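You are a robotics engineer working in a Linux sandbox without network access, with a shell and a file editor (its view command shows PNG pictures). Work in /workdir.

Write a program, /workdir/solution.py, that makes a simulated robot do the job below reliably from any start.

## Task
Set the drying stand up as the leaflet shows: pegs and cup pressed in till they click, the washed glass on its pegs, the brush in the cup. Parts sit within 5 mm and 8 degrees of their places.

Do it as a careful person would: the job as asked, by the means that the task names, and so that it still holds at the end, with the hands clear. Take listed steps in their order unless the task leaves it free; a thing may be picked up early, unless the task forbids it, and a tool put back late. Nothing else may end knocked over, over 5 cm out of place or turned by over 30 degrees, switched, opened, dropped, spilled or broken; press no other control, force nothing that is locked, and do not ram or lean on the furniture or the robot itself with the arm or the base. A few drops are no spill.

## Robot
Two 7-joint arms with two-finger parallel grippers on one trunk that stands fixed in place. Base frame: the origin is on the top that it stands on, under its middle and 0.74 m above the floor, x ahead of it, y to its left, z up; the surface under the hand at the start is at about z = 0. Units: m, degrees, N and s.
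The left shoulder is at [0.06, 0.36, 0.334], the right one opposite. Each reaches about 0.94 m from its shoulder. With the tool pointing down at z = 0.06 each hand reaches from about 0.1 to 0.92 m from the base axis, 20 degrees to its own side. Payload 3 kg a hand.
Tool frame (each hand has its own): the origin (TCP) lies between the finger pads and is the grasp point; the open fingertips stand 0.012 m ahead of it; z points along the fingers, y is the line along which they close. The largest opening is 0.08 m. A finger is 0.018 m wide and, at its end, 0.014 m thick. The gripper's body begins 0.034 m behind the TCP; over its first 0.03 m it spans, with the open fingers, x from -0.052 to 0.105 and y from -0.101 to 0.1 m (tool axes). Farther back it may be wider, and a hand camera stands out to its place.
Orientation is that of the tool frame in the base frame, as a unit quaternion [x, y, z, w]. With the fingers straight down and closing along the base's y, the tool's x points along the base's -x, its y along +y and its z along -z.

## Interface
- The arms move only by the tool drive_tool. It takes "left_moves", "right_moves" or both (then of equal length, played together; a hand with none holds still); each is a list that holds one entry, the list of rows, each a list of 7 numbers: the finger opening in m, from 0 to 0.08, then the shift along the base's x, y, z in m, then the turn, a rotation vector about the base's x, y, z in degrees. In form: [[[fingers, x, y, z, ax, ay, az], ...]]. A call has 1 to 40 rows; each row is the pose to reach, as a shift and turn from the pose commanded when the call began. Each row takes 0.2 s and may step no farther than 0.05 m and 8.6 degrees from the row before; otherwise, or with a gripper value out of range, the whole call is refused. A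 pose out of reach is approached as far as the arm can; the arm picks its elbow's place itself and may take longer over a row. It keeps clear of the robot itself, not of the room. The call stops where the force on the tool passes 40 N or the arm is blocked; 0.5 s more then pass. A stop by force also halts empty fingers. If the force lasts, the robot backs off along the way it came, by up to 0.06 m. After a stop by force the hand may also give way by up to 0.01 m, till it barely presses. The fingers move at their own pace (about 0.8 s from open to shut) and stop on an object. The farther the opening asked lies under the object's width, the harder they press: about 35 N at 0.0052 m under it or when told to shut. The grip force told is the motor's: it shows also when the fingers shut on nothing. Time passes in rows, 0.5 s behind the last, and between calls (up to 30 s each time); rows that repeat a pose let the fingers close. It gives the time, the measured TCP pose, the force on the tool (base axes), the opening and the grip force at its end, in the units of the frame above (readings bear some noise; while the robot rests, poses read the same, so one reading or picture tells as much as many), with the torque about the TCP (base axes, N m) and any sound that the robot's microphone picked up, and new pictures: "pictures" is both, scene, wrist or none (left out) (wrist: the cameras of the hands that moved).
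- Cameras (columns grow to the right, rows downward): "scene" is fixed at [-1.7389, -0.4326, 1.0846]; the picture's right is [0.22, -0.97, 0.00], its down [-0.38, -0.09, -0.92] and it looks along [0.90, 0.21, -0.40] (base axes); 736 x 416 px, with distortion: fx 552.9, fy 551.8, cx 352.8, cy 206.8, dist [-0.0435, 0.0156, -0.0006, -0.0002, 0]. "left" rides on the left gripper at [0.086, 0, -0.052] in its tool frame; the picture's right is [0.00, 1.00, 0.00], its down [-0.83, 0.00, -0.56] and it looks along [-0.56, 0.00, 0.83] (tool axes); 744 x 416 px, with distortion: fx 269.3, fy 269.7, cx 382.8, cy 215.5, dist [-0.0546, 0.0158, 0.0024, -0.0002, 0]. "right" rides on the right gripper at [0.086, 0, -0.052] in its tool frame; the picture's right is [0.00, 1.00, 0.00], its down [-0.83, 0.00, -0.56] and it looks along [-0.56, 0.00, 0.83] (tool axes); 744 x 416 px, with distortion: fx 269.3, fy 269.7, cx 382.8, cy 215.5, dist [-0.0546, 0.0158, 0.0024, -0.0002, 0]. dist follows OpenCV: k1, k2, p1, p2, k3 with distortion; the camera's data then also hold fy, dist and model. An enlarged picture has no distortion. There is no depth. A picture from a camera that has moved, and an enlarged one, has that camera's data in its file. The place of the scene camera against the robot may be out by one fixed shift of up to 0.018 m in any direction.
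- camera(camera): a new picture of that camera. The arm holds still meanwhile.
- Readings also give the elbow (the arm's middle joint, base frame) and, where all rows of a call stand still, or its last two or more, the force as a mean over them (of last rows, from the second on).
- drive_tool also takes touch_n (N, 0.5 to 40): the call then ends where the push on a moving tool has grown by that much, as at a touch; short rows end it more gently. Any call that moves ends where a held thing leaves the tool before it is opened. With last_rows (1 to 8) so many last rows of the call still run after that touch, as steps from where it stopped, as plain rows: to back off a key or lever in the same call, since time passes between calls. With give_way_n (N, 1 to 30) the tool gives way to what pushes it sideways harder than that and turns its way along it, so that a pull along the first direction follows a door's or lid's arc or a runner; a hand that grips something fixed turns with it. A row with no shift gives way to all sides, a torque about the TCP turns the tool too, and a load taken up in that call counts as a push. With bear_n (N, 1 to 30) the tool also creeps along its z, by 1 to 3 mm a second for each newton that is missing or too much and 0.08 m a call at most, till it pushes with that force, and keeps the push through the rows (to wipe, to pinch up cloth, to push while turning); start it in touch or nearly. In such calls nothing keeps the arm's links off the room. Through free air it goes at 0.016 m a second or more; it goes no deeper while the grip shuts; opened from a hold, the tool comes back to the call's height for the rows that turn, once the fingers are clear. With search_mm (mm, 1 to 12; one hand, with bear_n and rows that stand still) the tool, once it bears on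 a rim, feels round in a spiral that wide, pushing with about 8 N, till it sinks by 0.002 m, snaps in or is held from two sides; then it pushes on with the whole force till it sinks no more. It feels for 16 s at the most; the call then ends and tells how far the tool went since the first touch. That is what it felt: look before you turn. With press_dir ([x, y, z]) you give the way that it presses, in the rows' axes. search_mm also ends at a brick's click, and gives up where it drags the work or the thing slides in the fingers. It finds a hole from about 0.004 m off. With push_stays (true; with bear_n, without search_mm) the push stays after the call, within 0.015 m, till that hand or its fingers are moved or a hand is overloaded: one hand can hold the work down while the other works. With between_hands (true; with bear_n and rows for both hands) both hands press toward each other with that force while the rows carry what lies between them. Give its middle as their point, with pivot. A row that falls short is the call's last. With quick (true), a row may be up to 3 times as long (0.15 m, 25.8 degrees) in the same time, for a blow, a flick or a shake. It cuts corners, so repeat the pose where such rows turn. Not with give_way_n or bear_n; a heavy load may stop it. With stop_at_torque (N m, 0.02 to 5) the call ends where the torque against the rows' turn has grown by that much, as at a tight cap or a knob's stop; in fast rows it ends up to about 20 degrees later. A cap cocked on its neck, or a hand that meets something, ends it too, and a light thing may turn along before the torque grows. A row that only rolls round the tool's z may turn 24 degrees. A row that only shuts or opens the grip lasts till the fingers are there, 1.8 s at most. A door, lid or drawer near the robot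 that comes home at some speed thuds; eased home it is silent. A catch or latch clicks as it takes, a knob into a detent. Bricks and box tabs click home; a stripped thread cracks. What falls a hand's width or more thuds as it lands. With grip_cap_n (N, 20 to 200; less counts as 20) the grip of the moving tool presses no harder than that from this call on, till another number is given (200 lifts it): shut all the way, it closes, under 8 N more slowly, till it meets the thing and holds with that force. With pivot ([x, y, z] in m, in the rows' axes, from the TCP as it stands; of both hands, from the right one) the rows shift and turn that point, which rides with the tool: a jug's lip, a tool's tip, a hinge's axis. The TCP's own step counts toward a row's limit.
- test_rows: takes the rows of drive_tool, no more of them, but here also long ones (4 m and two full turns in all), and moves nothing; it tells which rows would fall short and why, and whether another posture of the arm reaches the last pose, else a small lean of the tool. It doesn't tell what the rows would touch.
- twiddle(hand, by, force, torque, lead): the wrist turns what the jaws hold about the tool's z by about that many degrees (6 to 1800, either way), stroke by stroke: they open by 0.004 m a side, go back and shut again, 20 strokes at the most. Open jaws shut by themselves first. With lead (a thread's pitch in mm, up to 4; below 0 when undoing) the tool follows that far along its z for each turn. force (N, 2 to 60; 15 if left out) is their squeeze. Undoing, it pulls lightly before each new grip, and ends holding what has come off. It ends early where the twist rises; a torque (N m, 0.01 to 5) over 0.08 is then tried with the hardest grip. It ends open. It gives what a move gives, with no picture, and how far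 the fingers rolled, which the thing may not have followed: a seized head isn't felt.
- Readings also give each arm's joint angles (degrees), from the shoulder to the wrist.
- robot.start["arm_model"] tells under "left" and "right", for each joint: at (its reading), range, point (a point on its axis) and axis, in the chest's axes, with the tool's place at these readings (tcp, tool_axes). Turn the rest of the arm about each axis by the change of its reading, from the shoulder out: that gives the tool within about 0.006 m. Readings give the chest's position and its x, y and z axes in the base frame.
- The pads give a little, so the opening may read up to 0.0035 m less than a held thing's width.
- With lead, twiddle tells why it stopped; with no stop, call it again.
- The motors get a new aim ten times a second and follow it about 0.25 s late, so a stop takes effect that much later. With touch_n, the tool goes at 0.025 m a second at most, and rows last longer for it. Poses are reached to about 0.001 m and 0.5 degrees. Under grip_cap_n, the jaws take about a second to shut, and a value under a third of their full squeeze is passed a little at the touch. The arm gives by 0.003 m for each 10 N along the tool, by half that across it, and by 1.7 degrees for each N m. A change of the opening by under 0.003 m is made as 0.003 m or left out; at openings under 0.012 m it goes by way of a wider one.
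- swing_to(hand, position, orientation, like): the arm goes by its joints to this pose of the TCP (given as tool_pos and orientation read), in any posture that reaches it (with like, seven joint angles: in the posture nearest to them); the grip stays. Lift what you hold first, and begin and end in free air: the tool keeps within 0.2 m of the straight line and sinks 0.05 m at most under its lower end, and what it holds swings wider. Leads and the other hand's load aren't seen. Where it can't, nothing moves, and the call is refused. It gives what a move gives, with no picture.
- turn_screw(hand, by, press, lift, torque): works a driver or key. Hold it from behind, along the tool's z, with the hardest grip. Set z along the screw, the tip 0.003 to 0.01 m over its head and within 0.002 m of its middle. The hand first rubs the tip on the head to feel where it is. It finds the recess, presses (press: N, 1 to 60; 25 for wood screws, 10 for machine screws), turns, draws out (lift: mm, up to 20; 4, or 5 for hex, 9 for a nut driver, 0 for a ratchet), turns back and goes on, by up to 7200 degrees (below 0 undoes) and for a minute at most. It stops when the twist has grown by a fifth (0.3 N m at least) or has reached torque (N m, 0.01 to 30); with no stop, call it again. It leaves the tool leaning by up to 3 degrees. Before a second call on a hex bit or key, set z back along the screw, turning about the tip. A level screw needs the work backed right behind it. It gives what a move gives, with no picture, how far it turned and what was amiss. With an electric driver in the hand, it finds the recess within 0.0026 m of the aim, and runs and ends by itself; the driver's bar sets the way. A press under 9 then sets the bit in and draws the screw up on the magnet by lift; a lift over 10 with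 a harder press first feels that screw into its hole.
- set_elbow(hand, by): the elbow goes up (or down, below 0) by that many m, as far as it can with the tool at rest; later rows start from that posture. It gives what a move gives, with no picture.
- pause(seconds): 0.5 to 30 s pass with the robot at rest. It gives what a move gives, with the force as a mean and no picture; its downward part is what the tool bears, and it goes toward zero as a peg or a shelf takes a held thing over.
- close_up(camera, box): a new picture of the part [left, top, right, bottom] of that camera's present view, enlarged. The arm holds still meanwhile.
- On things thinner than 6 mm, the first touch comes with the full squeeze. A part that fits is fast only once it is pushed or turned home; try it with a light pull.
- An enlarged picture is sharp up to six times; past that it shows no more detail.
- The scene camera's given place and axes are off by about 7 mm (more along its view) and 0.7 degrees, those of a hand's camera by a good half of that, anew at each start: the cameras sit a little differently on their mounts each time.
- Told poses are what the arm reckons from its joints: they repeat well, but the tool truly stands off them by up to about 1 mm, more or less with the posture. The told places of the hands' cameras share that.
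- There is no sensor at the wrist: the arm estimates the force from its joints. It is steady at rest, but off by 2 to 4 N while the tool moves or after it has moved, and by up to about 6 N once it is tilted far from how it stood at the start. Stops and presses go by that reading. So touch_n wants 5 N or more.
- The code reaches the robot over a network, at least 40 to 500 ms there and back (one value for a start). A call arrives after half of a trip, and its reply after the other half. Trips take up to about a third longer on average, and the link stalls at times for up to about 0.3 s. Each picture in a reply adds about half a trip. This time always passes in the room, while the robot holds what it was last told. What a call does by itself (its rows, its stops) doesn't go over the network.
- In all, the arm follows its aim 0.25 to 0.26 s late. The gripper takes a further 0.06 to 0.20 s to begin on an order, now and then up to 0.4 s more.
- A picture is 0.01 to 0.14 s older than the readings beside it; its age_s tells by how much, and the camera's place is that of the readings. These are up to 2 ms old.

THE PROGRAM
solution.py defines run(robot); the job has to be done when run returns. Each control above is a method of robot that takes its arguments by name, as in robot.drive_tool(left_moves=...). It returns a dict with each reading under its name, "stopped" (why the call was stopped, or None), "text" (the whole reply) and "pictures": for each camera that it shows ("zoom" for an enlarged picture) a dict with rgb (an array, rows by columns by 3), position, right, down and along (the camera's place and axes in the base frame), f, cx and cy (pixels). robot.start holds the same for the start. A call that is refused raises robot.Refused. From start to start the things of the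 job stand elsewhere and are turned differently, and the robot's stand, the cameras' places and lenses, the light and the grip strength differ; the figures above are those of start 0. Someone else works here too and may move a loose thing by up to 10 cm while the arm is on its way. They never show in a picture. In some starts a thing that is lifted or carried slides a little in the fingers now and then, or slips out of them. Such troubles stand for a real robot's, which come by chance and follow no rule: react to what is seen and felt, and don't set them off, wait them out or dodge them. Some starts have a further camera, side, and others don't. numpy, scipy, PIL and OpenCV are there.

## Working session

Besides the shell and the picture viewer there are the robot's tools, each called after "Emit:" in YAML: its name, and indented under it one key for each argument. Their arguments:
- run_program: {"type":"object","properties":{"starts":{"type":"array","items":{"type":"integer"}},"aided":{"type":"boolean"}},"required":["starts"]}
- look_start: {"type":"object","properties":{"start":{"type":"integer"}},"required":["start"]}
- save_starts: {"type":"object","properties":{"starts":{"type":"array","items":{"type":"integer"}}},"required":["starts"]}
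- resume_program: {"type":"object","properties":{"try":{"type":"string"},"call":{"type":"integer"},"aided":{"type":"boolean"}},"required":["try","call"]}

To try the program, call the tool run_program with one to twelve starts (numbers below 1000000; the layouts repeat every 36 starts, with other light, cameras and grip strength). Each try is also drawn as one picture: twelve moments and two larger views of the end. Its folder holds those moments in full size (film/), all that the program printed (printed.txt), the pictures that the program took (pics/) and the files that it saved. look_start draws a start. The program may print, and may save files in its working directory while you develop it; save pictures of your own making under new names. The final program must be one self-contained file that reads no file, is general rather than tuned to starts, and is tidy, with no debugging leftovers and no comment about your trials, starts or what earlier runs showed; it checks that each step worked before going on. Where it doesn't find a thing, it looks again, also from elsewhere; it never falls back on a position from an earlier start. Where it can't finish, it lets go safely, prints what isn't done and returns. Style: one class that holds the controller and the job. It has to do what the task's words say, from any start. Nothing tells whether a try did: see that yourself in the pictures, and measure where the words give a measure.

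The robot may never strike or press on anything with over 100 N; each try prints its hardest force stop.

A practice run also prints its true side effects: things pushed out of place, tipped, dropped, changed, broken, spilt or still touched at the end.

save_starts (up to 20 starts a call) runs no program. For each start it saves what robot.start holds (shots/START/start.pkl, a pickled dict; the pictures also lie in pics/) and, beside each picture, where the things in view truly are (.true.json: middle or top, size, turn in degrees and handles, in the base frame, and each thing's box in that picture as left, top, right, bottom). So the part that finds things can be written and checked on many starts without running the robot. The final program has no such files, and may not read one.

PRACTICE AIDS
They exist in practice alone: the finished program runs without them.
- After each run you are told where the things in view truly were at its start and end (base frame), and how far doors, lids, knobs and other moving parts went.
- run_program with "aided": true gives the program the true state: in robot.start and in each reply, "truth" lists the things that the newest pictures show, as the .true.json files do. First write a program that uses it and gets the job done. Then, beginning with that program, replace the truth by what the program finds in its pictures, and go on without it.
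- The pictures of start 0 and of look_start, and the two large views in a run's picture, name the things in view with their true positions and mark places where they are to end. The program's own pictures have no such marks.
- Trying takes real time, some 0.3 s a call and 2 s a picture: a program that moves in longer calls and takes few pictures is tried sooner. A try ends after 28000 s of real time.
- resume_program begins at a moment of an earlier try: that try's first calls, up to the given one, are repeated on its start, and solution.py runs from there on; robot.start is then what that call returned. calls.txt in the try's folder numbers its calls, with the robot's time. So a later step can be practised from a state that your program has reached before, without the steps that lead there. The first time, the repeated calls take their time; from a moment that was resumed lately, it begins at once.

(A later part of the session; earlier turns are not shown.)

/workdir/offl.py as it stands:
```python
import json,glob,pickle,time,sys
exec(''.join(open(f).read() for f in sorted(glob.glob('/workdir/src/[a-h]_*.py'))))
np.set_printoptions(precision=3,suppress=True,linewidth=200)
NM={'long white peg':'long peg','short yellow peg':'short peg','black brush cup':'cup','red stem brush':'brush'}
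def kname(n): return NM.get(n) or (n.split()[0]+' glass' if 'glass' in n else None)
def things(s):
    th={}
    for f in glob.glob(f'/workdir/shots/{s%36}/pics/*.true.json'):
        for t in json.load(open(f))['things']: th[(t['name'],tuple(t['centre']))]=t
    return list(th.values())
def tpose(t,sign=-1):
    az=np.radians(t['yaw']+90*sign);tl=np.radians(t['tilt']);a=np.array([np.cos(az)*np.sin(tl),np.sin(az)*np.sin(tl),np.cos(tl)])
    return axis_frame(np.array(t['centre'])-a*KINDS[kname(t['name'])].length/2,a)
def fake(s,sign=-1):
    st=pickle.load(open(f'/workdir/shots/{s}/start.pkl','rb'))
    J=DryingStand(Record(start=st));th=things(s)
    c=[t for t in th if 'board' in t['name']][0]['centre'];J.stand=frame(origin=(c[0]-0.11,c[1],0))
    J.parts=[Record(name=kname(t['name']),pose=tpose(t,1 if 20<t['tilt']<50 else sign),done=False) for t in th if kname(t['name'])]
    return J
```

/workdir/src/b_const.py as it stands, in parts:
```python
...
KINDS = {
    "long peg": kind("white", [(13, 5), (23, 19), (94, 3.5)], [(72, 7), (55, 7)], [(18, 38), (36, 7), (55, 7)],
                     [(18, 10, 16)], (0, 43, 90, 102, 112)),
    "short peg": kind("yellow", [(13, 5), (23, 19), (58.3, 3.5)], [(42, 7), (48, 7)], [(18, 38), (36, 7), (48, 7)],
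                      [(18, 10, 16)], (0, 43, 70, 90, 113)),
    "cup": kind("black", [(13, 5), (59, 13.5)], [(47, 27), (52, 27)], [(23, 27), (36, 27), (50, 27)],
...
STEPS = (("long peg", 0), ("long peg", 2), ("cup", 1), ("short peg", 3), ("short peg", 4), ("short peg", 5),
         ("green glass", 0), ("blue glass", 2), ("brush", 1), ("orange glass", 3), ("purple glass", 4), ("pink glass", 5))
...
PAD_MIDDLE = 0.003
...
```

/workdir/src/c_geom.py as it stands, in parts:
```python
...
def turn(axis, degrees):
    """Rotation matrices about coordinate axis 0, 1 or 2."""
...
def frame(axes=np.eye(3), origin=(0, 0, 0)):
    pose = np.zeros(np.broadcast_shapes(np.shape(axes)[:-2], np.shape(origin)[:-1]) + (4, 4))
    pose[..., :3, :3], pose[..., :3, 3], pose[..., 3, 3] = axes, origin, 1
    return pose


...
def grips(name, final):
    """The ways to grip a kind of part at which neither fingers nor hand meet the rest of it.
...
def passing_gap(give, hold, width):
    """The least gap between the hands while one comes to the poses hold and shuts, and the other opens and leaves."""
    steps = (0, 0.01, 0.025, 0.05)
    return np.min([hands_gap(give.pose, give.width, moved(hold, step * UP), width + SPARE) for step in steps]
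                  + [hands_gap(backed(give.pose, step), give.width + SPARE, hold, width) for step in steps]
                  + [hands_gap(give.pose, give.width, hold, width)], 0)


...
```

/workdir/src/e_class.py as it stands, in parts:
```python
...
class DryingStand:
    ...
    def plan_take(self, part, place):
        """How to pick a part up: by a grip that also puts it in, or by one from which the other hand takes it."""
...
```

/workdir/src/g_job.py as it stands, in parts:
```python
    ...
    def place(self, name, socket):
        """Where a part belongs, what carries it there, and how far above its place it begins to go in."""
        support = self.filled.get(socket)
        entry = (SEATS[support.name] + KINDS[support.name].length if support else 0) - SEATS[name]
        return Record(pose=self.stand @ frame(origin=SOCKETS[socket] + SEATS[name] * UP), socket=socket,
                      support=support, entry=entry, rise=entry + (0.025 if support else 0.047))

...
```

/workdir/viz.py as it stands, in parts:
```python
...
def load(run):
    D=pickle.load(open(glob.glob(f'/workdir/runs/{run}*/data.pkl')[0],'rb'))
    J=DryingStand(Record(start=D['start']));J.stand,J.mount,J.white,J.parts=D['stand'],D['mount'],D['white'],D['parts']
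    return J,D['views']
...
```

View /workdir/runs/017_start1/film.png

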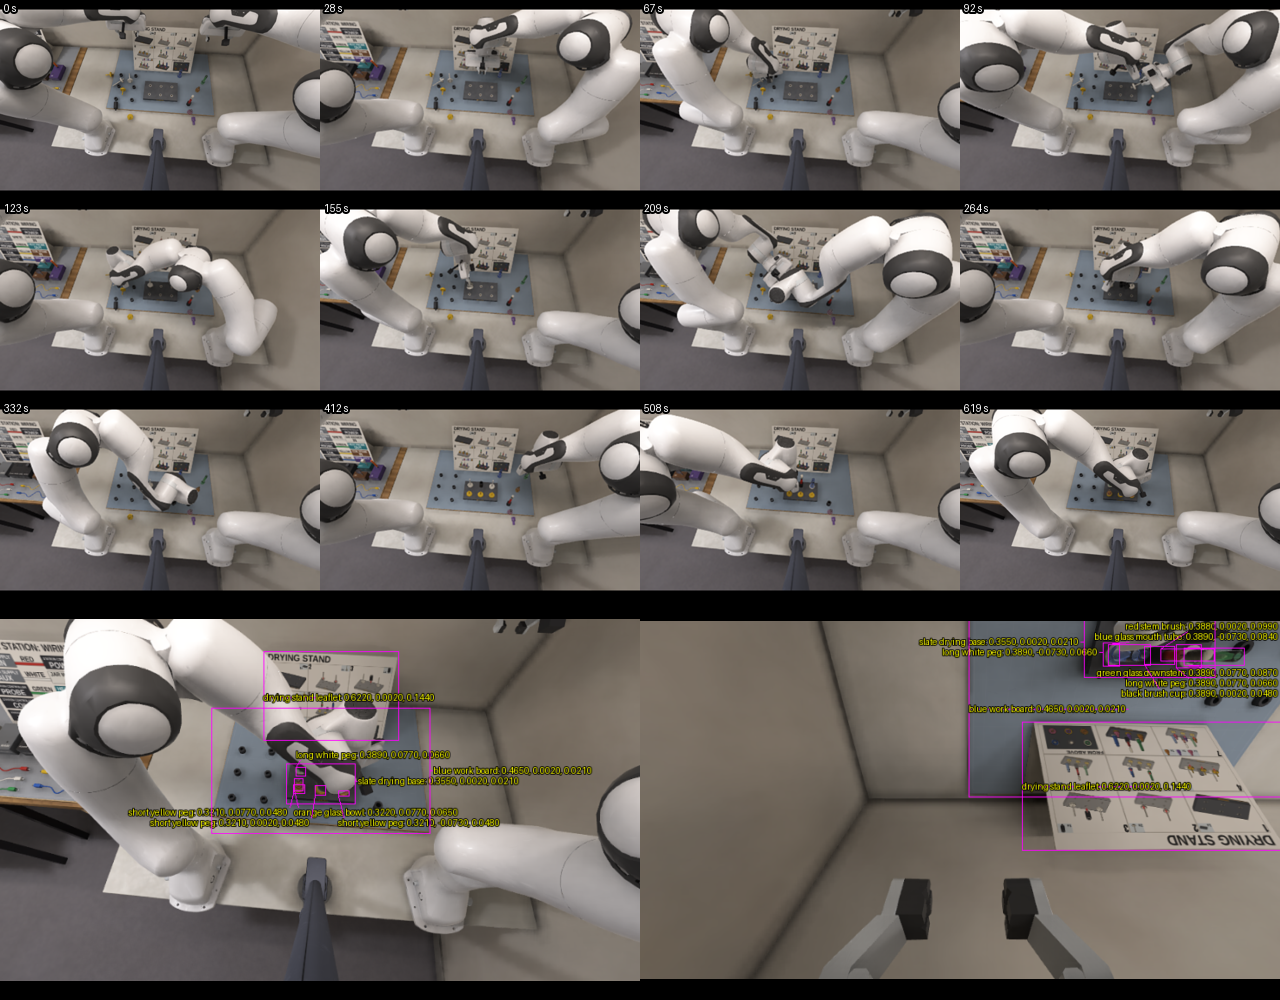

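```bash
cd /workdir; sed -e 's/; the commanded pose.*//; s/stopped in row . (.* hand)//' runs/017_start1/printed.txt | grep -A60 "===== green" | cut -c1-150 | grep -v grip_cap | head -38; cat > t_base.py <<'E'
from viz import *
for r in sys.argv[1:]:
    J,VS=load(r);last=None;print(r,'stand',J.stand[:2,3]*1000,np.degrees(J.stand[1,0]))
    for v in VS:
        for t in v.truth:
            if 'base' in t['name'] and t['centre']!=last: last=t['centre'];print(v.call,t['centre'],t['yaw'],end='; ')
    print()
E
python3 t_base.py 017_start1 017_start2 017_start4
```

```text
[202] step ===== green glass 0 cpu 46
[202] take right final=True w=0.016 h=0.073 lean=0 cost=0.2 open=0.032 at [ 447.3 -293.1   10.6]
[207] close_on right like 0.76 err [ 1.  -0.  -0.4] tilt 0.1/0
[212]   check_load right edged 0.84 err [-1.  -0.5  0. ] tilt 0.4/0 foot [-0.9 -0.3 72.3] axis [ -0.3   0.1 -57.3]
[212] put right [389.5  76.9  41. ]
[215]   check_load right edged 0.86 err [-1.2 -0.2  0.9] tilt 1.0/0 foot [ 0.2 -0.6 72.4] axis [ -1.3   0.1 -57.3]
[217]   check_load right edged 0.86 err [-0.3  0.1  0.5] tilt 0.4/2 foot [ 0.5 -0.2 72.6] axis [ -1.1  -0.  -57.3]
   [219] drive_tool right {'touch_n': 5} t=424.3 [389.8  76.4 113.2] F [-1.2, -0.2, 0.4] w 0.0158 16.9 : the force on the tool changed by as much as w
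[222]   put like 0.93 fit-place [ 0.7 -1.1  2.7] place err [ 0.5 -0.1  0. ] tilt 0.0/0
[222] step ===== blue glass 2 cpu 49
[222] take right final=True w=0.018 h=0.081 lean=0 cost=0.1 open=0.034 at [ 495.4 -127.9   11.6]
[225] close_on right like 0.68 err [1.  0.1 0.5] tilt 1.2/0
[230]   check_load right edged 0.90 err [-0.1 -1.3 -0.3] tilt 0.8/1 foot [ 0.8 -0.5 81.2] axis [ -0.5  -0.3 -57.3]
[230] put right [389.5 -73.1  41. ]
[233]   check_load right edged 0.92 err [ 1.4 -1.1 -0.3] tilt 0.2/0 foot [ 1.9 -0.2 80.8] axis [ -0.4  -0.2 -57.3]
[235]   check_load right edged 0.92 err [ 2.  -0.4 -0.6] tilt 0.8/0 foot [ 2.3 -0.3 80.1] axis [  0.3  -0.1 -57.3]
   [237] drive_tool right {'touch_n': 5} t=454.4 [388.5 -70.7 122.4] F [1.4, -0.3, 1.4] w 0.0163 16.1 : the force on the tool changed by as much as wa
[240]   put like 0.93 fit-place [ 0.6 -0.   3.2] place err [ 0.5 -1.1 -0. ] tilt 0.0/0
[240] step ===== brush 1 cpu 52
[240] take left final=True w=0.014 h=0.110 lean=0 cost=0.3 open=0.030 at [ 275.4 -187.9   10.2]
[245] close_on left like 0.71 err [ 0.3 -0.4 -1.1] tilt 1.5/0
[250]   check_load left edged 0.94 err [0.3 0.6 0.9] tilt 0.7/0 foot [ -2.    0.6 109.8] axis [  2.    0.3 -57.3]
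[250] put left [389.5   1.9  35. ]
[253]   check_load left edged 0.96 err [ 1.8 -0.  -0.7] tilt 0.7/1 foot [ -1.5  -0.  109.4] axis [  2.5   0.  -57.2]
[255]   check_load left edged 0.97 err [ 1.3 -0.1 -0.7] tilt 0.2/1 foot [ -1.3   0.2 108.5] axis [  2.6  -0.  -57.2]
   [257] drive_tool left {'touch_n': 5} t=487.3 [389.7  -1.6 144.6] F [-0.9, 0.6, 1.3] w 0.0114 43.1 : the force on the tool changed by as much as was
[260]   put like 0.69 fit-place [-1.3  1.   3. ] place err [ 1.5 -0.1 -0.5] tilt 0.0/0
[260] step ===== orange glass 3 cpu 54
[260] take left final=True w=0.0145 h=0.043 lean=0 cost=0.5 open=0.030 at [ 383.8 -252.5   10.5]
[263] close_on left like 0.33 err [ 0.2 -0.4 -0.5] tilt 0.5/0
[268]   check_load left edged 0.94 err [-0.   0.1 -0.2] tilt 0.7/0 foot [-0.8  0.3 41.7] axis [  1.2   0.2 -57.3]
[268] put left [321.5  76.9  41. ]
[271]   check_load left edged 0.92 err [ 1.  -0.3 -0.5] tilt 0.8/1 foot [-0.3 -0.3 41.1] axis [  2.1   0.2 -57.3]
[273]   check_load left edged 0.93 err [ 0.8 -0.3 -1.2] tilt 0.7/2 foot [ 0.2 -0.3 40.6] axis [  2.6   0.1 -57.2]
   [275] drive_tool left {'touch_n': 5} t=515.9 [322.2  75.2  83.3] F [-1.5, -0.5, 2.2] w 0.0139 17.8 : the force on the tool changed by as much as wa
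[278]   put like 0.96 fit-place [ 0.1 -0.   1.4] place err [-0.5 -0.1  0. ] tilt 0.0/0
[278] step ===== purple glass 4 cpu 56
[278] take left final=False w=0.025 h=0.014 lean=-90 cost=8.8 open=0.041 at [ 186.3 -217.7   11. ]
017_start1 stand [355.481   1.911] 0.014320485876495412
5 [0.355, 0.002, 0.021] -90.0; 
017_start2 stand [354.713   1.42 ] -0.4181098880764832
5 [0.355, 0.002, 0.021] -90.0; 
017_start4 stand [354.826 -98.393] 0.02727978716186644
5 [0.355, -0.098, 0.021] -90.0; 
```

```bash
cd /workdir; cat > t_plan.py <<'E'
from offl import *
import resource
if __name__=='__main__':
  for s in [int(a) for a in sys.argv[1:]]:
    J=fake(s);out=[];t0=time.time()
    for n,k in STEPS:
        pl=J.place(n,k);c=[(J.plan_take(p,pl),p) for p in J.parts if p.name==n and not p.done]
        if not c: out.append(n[:3]+' absent');J.filled[k]=Record(name=n,pose=pl.pose,done=True);J.parts.append(J.filled[k]);continue
        ok=[x for x in c if x[0]]
        if ok:
            st,p=min(ok,key=lambda x:x[0].cost);lean=round((np.degrees(np.arctan2(-st.grip.pose[0,2],-st.grip.pose[2,2]))))
            if st.cost>7 or abs(st.grip.pose[2,1])>0.9: out.append(f"{n[:3]} {st.hand[0]}{'D' if st.final else 'P' if abs(st.grip.pose[2,1])>0.9 else 'H'}{lean}:{st.cost:.1f}")
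        else:
            p=c[0][1];out.append(f'{n[:3]} NONE@{p.pose[:3,3]}')
        p.done=True;p.pose=pl.pose;J.filled[k]=p
    print(s,round(time.time()-t0),' '.join(out),flush=True)
E
export OPENBLAS_NUM_THREADS=1; (python3 t_plan.py $(seq 0 2 35) > tmp/plan0.txt 2>&1 &) ; (python3 t_plan.py $(seq 1 2 35) > tmp/plan1.txt 2>&1 &); python3 viz.py 017_start1 215 217 222 233 263 271 293 312 333
```

```text
(no output)
```

View /workdir/tmp/v.png

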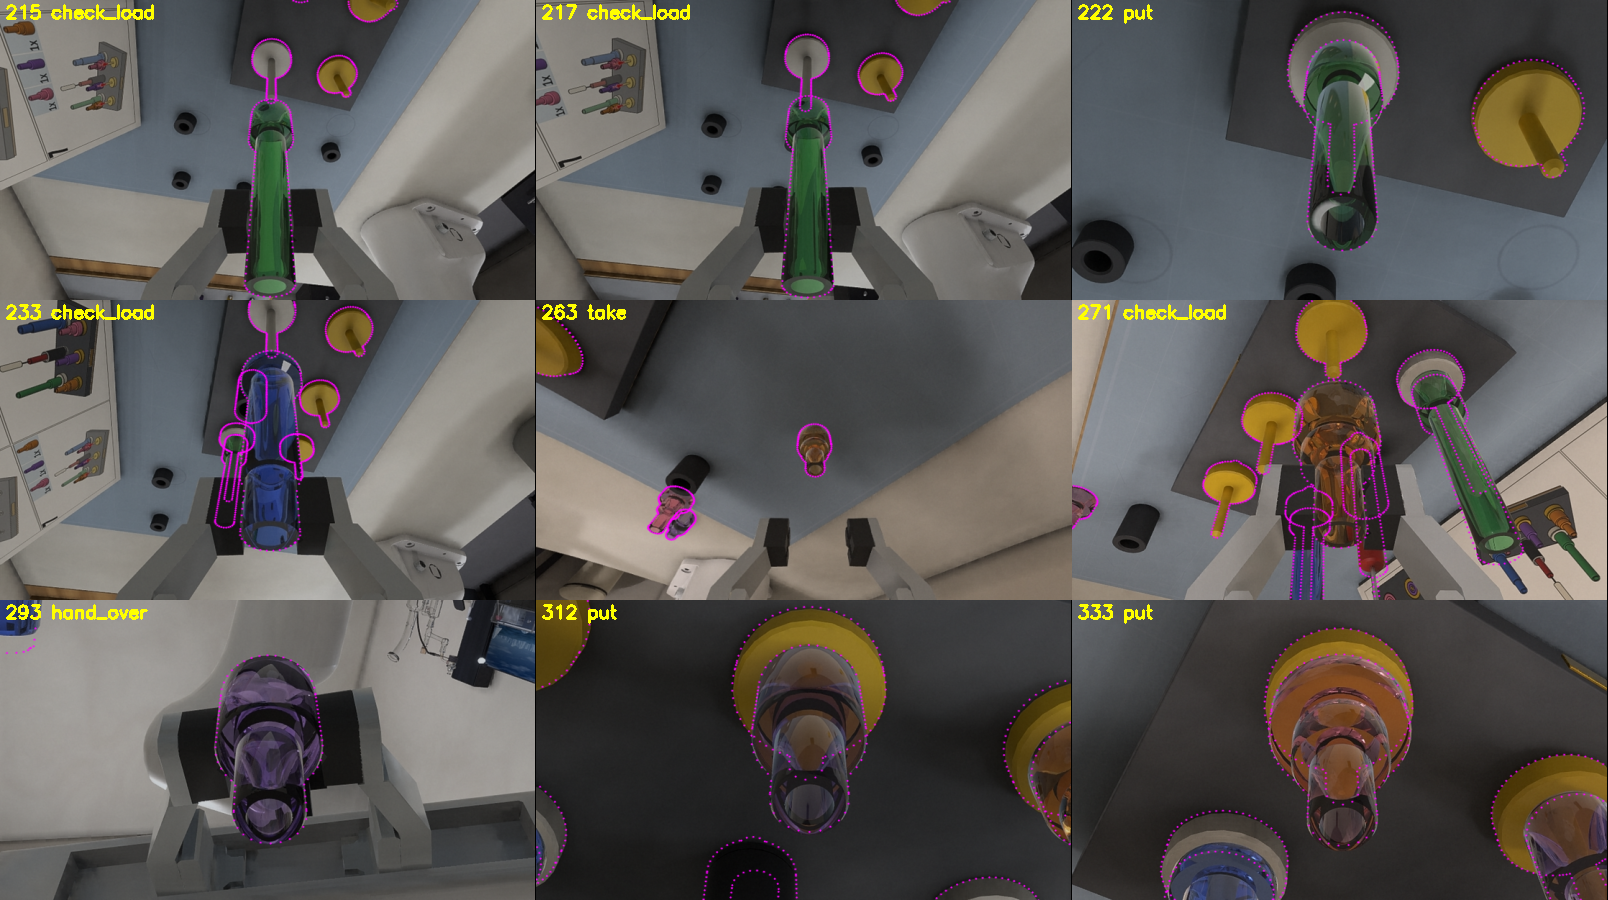

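```bash
cd /workdir; sleep 200; sort -n tmp/plan0.txt tmp/plan1.txt
```

```text
0 29 lon rP90:5.4 lon absent cup NONE@[0.123 0.241 0.013]
1 33 pur NONE@[ 0.136 -0.22   0.012]
2 35 lon lP90:5.0 cup lH-90:7.4
3 50 lon lP90:4.7 cup rP90:9.1 sho NONE@[ 0.421 -0.039  0.03 ] sho NONE@[0.432 0.034 0.03 ] blu rD60:9.7
4 28 lon rP90:5.0 lon rP90:5.1
5 44 
6 37 blu absent
7 35 lon rP90:4.5 cup lP90:5.3
8 28 lon lP90:5.0 lon rP90:5.5
9 32 sho NONE@[0.22  0.316 0.03 ]
10 30 lon rP90:5.2
11 26 sho NONE@[0.216 0.412 0.026]
12 33 
13 42 sho NONE@[0.419 0.096 0.03 ]
14 27 sho NONE@[0.224 0.352 0.019]
```

```bash
cd /workdir; cat t_dbg.py t_dbg2.py; sleep 330; sort -n tmp/plan0.txt tmp/plan1.txt | tail -n +16
```

```text
from t_plan import *
from PIL import Image
lean=lambda g:round(np.degrees(np.arctan2(-g.pose[0,2],-g.pose[2,2])))
ims=[]
for arg in sys.argv[1:]:
  s,name=arg.split(':');J=fake(int(s))
  for n,k in STEPS:
    pl=place(J,n,k);P=[p for p in J.parts if p.name==n and not p.done]
    c=[(J.plan_take(p,pl) if n.startswith(name) else Record(cost=0),p) for p in P];ok=[x for x in c if x[0]]
    if ok: p=min(ok,key=lambda x:x[0].cost)[1];p.done=True;p.pose=pl.pose;continue
    if not P: continue
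    p=P[0];txt=''
    for h in HANDS:
        R=J.reach;N=[]
        def spy(h,poses): N.append(len(poses));return R(h,poses)
        J.reach=spy;st=J.stances(h,p,p.pose,grips(n,False),7.5);J.reach=R;txt+=f' {h} clear {N} reached {len(st)} {[(round(float(x.cost),1),lean(x.grip)) for x in st[:3]]}'
        if st: txt+=f' open {J.open_stance(st,p,lambda _:0.065*UP) is not None} hand {[J.plan_handover(h,p,pl,x.grip) is not None for x in st[:3]]}'
    print(arg,out_of(J.stand,p.pose[None,:3,3])[0],p.pose[:3,2],txt)
    g=plan_grid(p.pose[:2,3]-0.16,p.pose[:2,3]+0.16,0,0.001);im=np.zeros(g.shape,np.uint8)
    for z,v in ((0.005,70),(0.025,120),(0.07,160)): im[J.room_distance(g+z*UP)<0]=v
    px=lambda X:tuple(np.int32((X[:2]-g[0,0,:2])[::-1]*1000))
    for b in np.concatenate([MAST_BALLS[:3]]+[FOOT_BALLS+np.r_[ARM_FOOT[h],0] for h in HANDS]): cv2.circle(im,px(b),int(b[3]*1000),(200,200,255),-1)
    for X in J.clutter(p): cv2.circle(im,px(X),1,(255,255,0),-1)
    for X in into(p.pose,surface_points(KINDS[n].outline,0.003)): cv2.circle(im,px(X),1,(255,0,0),-1)
    ims.append(im[::-1,::-1][:320,:320]);break
from viz import sheet
sheet(ims,5,'tmp/a.png')
from t_plan import *
lean=lambda g:round(np.degrees(np.arctan2(-g.pose[0,2],-g.pose[2,2]))) if abs(g.pose[2,1])<0.5 else 'P'
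for arg in sys.argv[1:]:
  s,name=arg.split(':');J=fake(int(s))
  for n,k in STEPS:
    pl=place(J,n,k);P=[p for p in J.parts if p.name==n and not p.done]
    if n.startswith(name):
      for p in P:
        txt=''
        for h in HANDS:
          for fin in (False,True):
            st=J.stances(h,p,p.pose,grips(n,fin),7.5);o=J.open_stance(st,p,lambda _:0.065*UP)
            if st: txt+=f' | {h}{"F"*fin} {len(st)} '+(f'{o.cost:.1f} {lean(o.grip)} hand {J.plan_handover(h,p,pl,o.grip) is not None}' if o else 'closed')
        print(arg,out_of(J.stand,p.pose[None,:3,3])[0],txt)
      break
    if P: P[0].done=True;P[0].pose=pl.pose
15 31 cup rP90:5.4
16 43 
17 31 cup lP90:5.3
18 39 lon lP90:4.9 sho NONE@[0.468 0.245 0.03 ]
19 41 sho NONE@[0.374 0.213 0.03 ] sho NONE@[0.21  0.368 0.03 ]
20 38 lon lP90:4.6 sho NONE@[ 0.172 -0.067  0.019] ora NONE@[ 0.209 -0.385  0.011]
21 34 lon rP90:5.0 cup rP90:6.1
22 32 lon rP90:5.0 lon rP90:5.7
23 46 lon rP90:4.9 sho NONE@[0.28  0.439 0.03 ] sho NONE@[0.472 0.148 0.03 ]
24 30 pin NONE@[ 0.195 -0.433  0.019]
25 31 lon rP90:5.4
26 35 lon lP90:5.8 cup lP90:5.3 sho NONE@[0.145 0.021 0.003] pin NONE@[ 0.091 -0.217  0.019]
27 44 cup rD60:7.7 sho rH-60:14.8 sho NONE@[0.221 0.176 0.03 ]
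28 28 ora absent
29 25 cup lP90:7.4 pin NONE@[ 0.21  -0.435  0.012]
30 50 lon lP90:4.9 sho rH150:8.4 sho NONE@[0.363 0.238 0.03 ] sho NONE@[0.38  0.347 0.03 ] blu NONE@[ 0.118 -0.221  0.016]
31 37 cup lP90:6.4 sho NONE@[0.444 0.137 0.03 ]
32 45 lon rP90:4.9 cup rP90:5.3 sho NONE@[0.414 0.092 0.03 ]
33 36 lon lP90:5.4 lon absent cup lP90:7.2 sho NONE@[0.403 0.291 0.03 ] pur absent
34 42 lon rP90:5.0 sho NONE@[0.44  0.146 0.03 ]
35 31 sho NONE@[0.175 0.205 0.019]
```

```bash
cd /workdir; cat > t_gap.py <<'E'
from offl import *
lean=lambda g:round(np.degrees(np.arctan2(-g.pose[0,2],-g.pose[2,2]))) if abs(g.pose[2,1])<0.9 else 'P'
for n in KINDS:
    ways=grips(n,True);out={}
    for g in grips(n,False):
        best=max(passing_gap(g,frame(turn(2,np.arange(0,360,30.)))@w.pose,w.width).max() for w in ways)
        h=round(1000*(g.pose[:3,3]+PAD_MIDDLE*g.pose[:3,2])[2]) ;key=(g.width*1000,lean(g))
        hh=min(KINDS[n].takes[:,0]*1000,key=lambda x:abs(x-h)) if key[1]!='P' else 0
        out.setdefault((hh,key[0]),{}).setdefault(key[1],[]).append(best*1000)
    print(n,[(round(w.pose[2,3]*1000),lean(w)) for w in ways])
    for k,v in out.items(): print('   ',*k,' '.join(f'{l}:{min(x):.0f}..{max(x):.0f}' for l,x in v.items() if l=='P' or l%30==0))
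E
OPENBLAS_NUM_THREADS=1 python3 t_gap.py
```

```text
long peg [(74, -60), (74, -45), (75, -30), (75, -15), (75, 0), (75, 15), (75, 30), (74, 45), (74, 60), (56, -60), (57, -45), (57, 45), (56, 60)]
    18.0 38.0 -180:33..41 -150:31..37 -120:33..36 -90:32..34 -60:3..10 60:0..3 90:31..33 120:31..35 150:31..37
    36.0 7.0 -90:16..16 -60:10..11 60:1..3 90:15..16
    55.0 7.0 -120:0..0 -90:0..0 -60:0..0 -30:0..0 30:0..0 60:0..0 90:0..0 120:0..0
    0 10.0 P:16..16
short peg [(44, -60), (44, -45), (45, -30), (45, -15), (45, 0), (45, 15), (45, 30), (44, 45), (44, 60), (50, -60), (50, -45), (51, -30), (51, -15), (51, 0), (51, 15), (51, 30), (50, 45), (50, 60)]
    18.0 38.0 -180:16..23 -150:13..20 -120:15..19 -90:11..12 -60:5..6 -30:0..0 30:0..0 60:0..4 90:9..11 120:11..17 150:13..20
    36.0 7.0 -90:0..0 -60:0..0 -30:0..0 0:0..0 30:0..0 60:0..0 90:0..0
    48.0 7.0 -120:0..0 -90:0..0 -60:0..0 -30:0..0 0:0..0 30:0..0 60:0..0 90:0..0 120:0..0
    0 10.0 P:-0..-0
cup [(48, -60), (49, -45), (50, -30), (50, -15), (50, 0), (50, 15), (50, 30), (49, 45), (48, 60), (54, -60), (54, -45), (55, -30), (55, -15), (55, 0), (55, 15), (55, 30), (54, 45), (54, 60)]
    23.0 27.0 -180:12..19 -150:15..16 -120:12..18 -90:10..10 -60:5..6 -30:0..0 0:0..0 30:0..0 60:1..4 90:9..9 120:8..14 150:15..16
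    36.0 27.0 -180:8..9 -150:10..10 -120:5..9 -90:0..1 -60:0..0 -30:0..0 0:0..0 30:0..0 60:0..0 90:0..0 120:0..4 150:10..10
    50.0 27.0 -120:0..5 -90:0..0 -60:0..0 -30:0..0 0:0..0 30:0..0 60:0..0 90:0..0 120:0..0
    0 59.0 P:5..5
brush [(108, -60), (109, -45), (110, -30), (110, -15), (110, 0), (110, 15), (110, 30), (109, 45), (108, 60), (66, -60), (66, 45), (66, 60)]
    45.0 14.0 -120:39..43 -90:34..41 -60:2..10 60:0..0 90:35..39 120:39..43
    20.0 14.0 -180:65..74 -150:62..70 -120:64..68 -90:46..54 -60:14..16 90:36..45 120:64..68 150:62..70
green glass [(72, -60), (72, -45), (73, -30), (73, -15), (73, 0), (73, 15), (73, 30), (72, 45), (72, 60), (84, -60), (84, -45), (85, -30), (85, -15), (85, 0), (85, 15), (85, 30), (84, 45), (84, 60)]
    38.0 16.0 -90:24..25 -60:8..10 60:5..5 90:23..23
    13.0 25.0 -180:47..56 -150:44..52 -120:46..50 -90:37..45 -60:6..10 60:0..0 90:35..44 120:46..50 150:44..52
    62.0 16.0 -120:1..6 -90:1..2 -60:0..0 -30:0..0 0:0..0 30:0..0 60:0..0 90:0..2 120:1..4
blue glass [(81, 0), (81, 15), (58, -60), (59, -45), (60, -30), (60, -15), (60, 0), (60, 15), (60, 30), (59, 45), (58, 60)]
    36.0 22.0 -120:21..23 -90:23..23 -60:2..6 60:0..0 90:3..4 120:21..23
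    22.0 22.0 -90:32..36 -60:8..11 60:0..4 90:17..17
    54.0 22.0 -120:4..8 -90:5..6 -60:0..0 -30:0..0 0:0..0 30:0..0 60:0..0 90:0..4 120:4..6
orange glass [(43, 0), (43, 15)]
    10.0 30.0 -180:10..17 -150:10..15 -120:10..13 -90:11..11 -60:0..0 -30:0..0 0:0..0 30:0..0 60:0..0 90:0..4 120:9..11 150:10..15
    40.0 14.5 -90:0..0 -60:0..0 -30:0..0 0:0..0 30:0..0 60:0..0 90:0..0
    0 48.0 P:-0..-0
purple glass [(42, -60), (43, -30), (43, -15), (43, 0), (43, 15), (43, 30), (42, 60)]
    14.0 25.0 -180:8..13 -150:9..11 -120:7..11 -90:7..7 -60:3..3 -30:0..0 0:0..0 30:0..0 60:0..1 90:6..7 120:5..9 150:9..11
    40.0 15.0 -90:0..0 -60:0..0 -30:0..0 0:0..0 30:0..0 60:0..0 90:0..0
    0 50.0 P:-0..-0
pink glass [(40, -15), (40, 0), (40, 15)]
    7.0 35.0 -180:12..17 -150:10..16 -120:11..14 -90:11..11 -60:3..4 -30:0..0 0:0..0 30:0..0 60:0..0 90:9..10 120:9..12 150:10..16
    37.0 14.5 -90:0..0 -60:0..0 -30:0..0 0:0..0 30:0..0 60:0..0 90:0..0
    0 45.0 P:-0..-0
```

```bash
cd /workdir; python3 - <<'E'
from offl import *
for s in range(36):
    th=[t for t in things(s) if kname(t['name'])]
    ly=[(kname(t['name'])[:3],t['tilt']) for t in th if ('glass' in t['name'] or 'stem brush' in t['name']) and t['tilt']>5]
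    up=[(kname(t['name'])[:3],t['tilt']) for t in th if ('peg' in t['name'] or 'cup' in t['name']) and not 85<t['tilt']<115]
    print(s,len(th),ly,up,end=' | ')
print();print(th[0])
E
```

```text
0 11 [] [] | 1 12 [('pur', 90)] [('sho', 43)] | 2 12 [('pur', 90)] [] | 3 12 [] [] | 4 12 [] [('sho', 42)] | 5 12 [] [] | 6 11 [('pin', 106)] [('cup', 74)] | 7 12 [('pin', 29)] [] | 8 12 [] [('cup', 63)] | 9 12 [] [] | 10 12 [] [] | 11 12 [('pur', 90)] [] | 12 12 [('pur', 90)] [] | 13 12 [] [] | 14 12 [] [('sho', 43)] | 15 12 [] [] | 16 12 [] [] | 17 12 [] [] | 18 12 [] [] | 19 12 [] [] | 20 12 [] [] | 21 12 [] [] | 22 12 [('ora', 90)] [] | 23 12 [] [] | 24 12 [('ora', 90), ('pin', 106)] [] | 25 12 [] [] | 26 12 [('pin', 106)] [('sho', 43)] | 27 12 [('ora', 90)] [('sho', 43), ('cup', 73)] | 28 11 [] [] | 29 12 [('pur', 90)] [('sho', 43)] | 30 12 [('blu', 95), ('pin', 30)] [('cup', 64)] | 31 12 [] [] | 32 12 [] [] | 33 10 [] [] | 34 12 [('ora', 103)] [] | 35 12 [('pin', 25)] [] | 
{'name': 'green glass downstem', 'centre': [0.401, -0.351, 0.057], 'size': [0.025, 0.025, 0.092], 'yaw': -161.0, 'tilt': 0, 'foot_top_z': [0.011, 0.103]}
```

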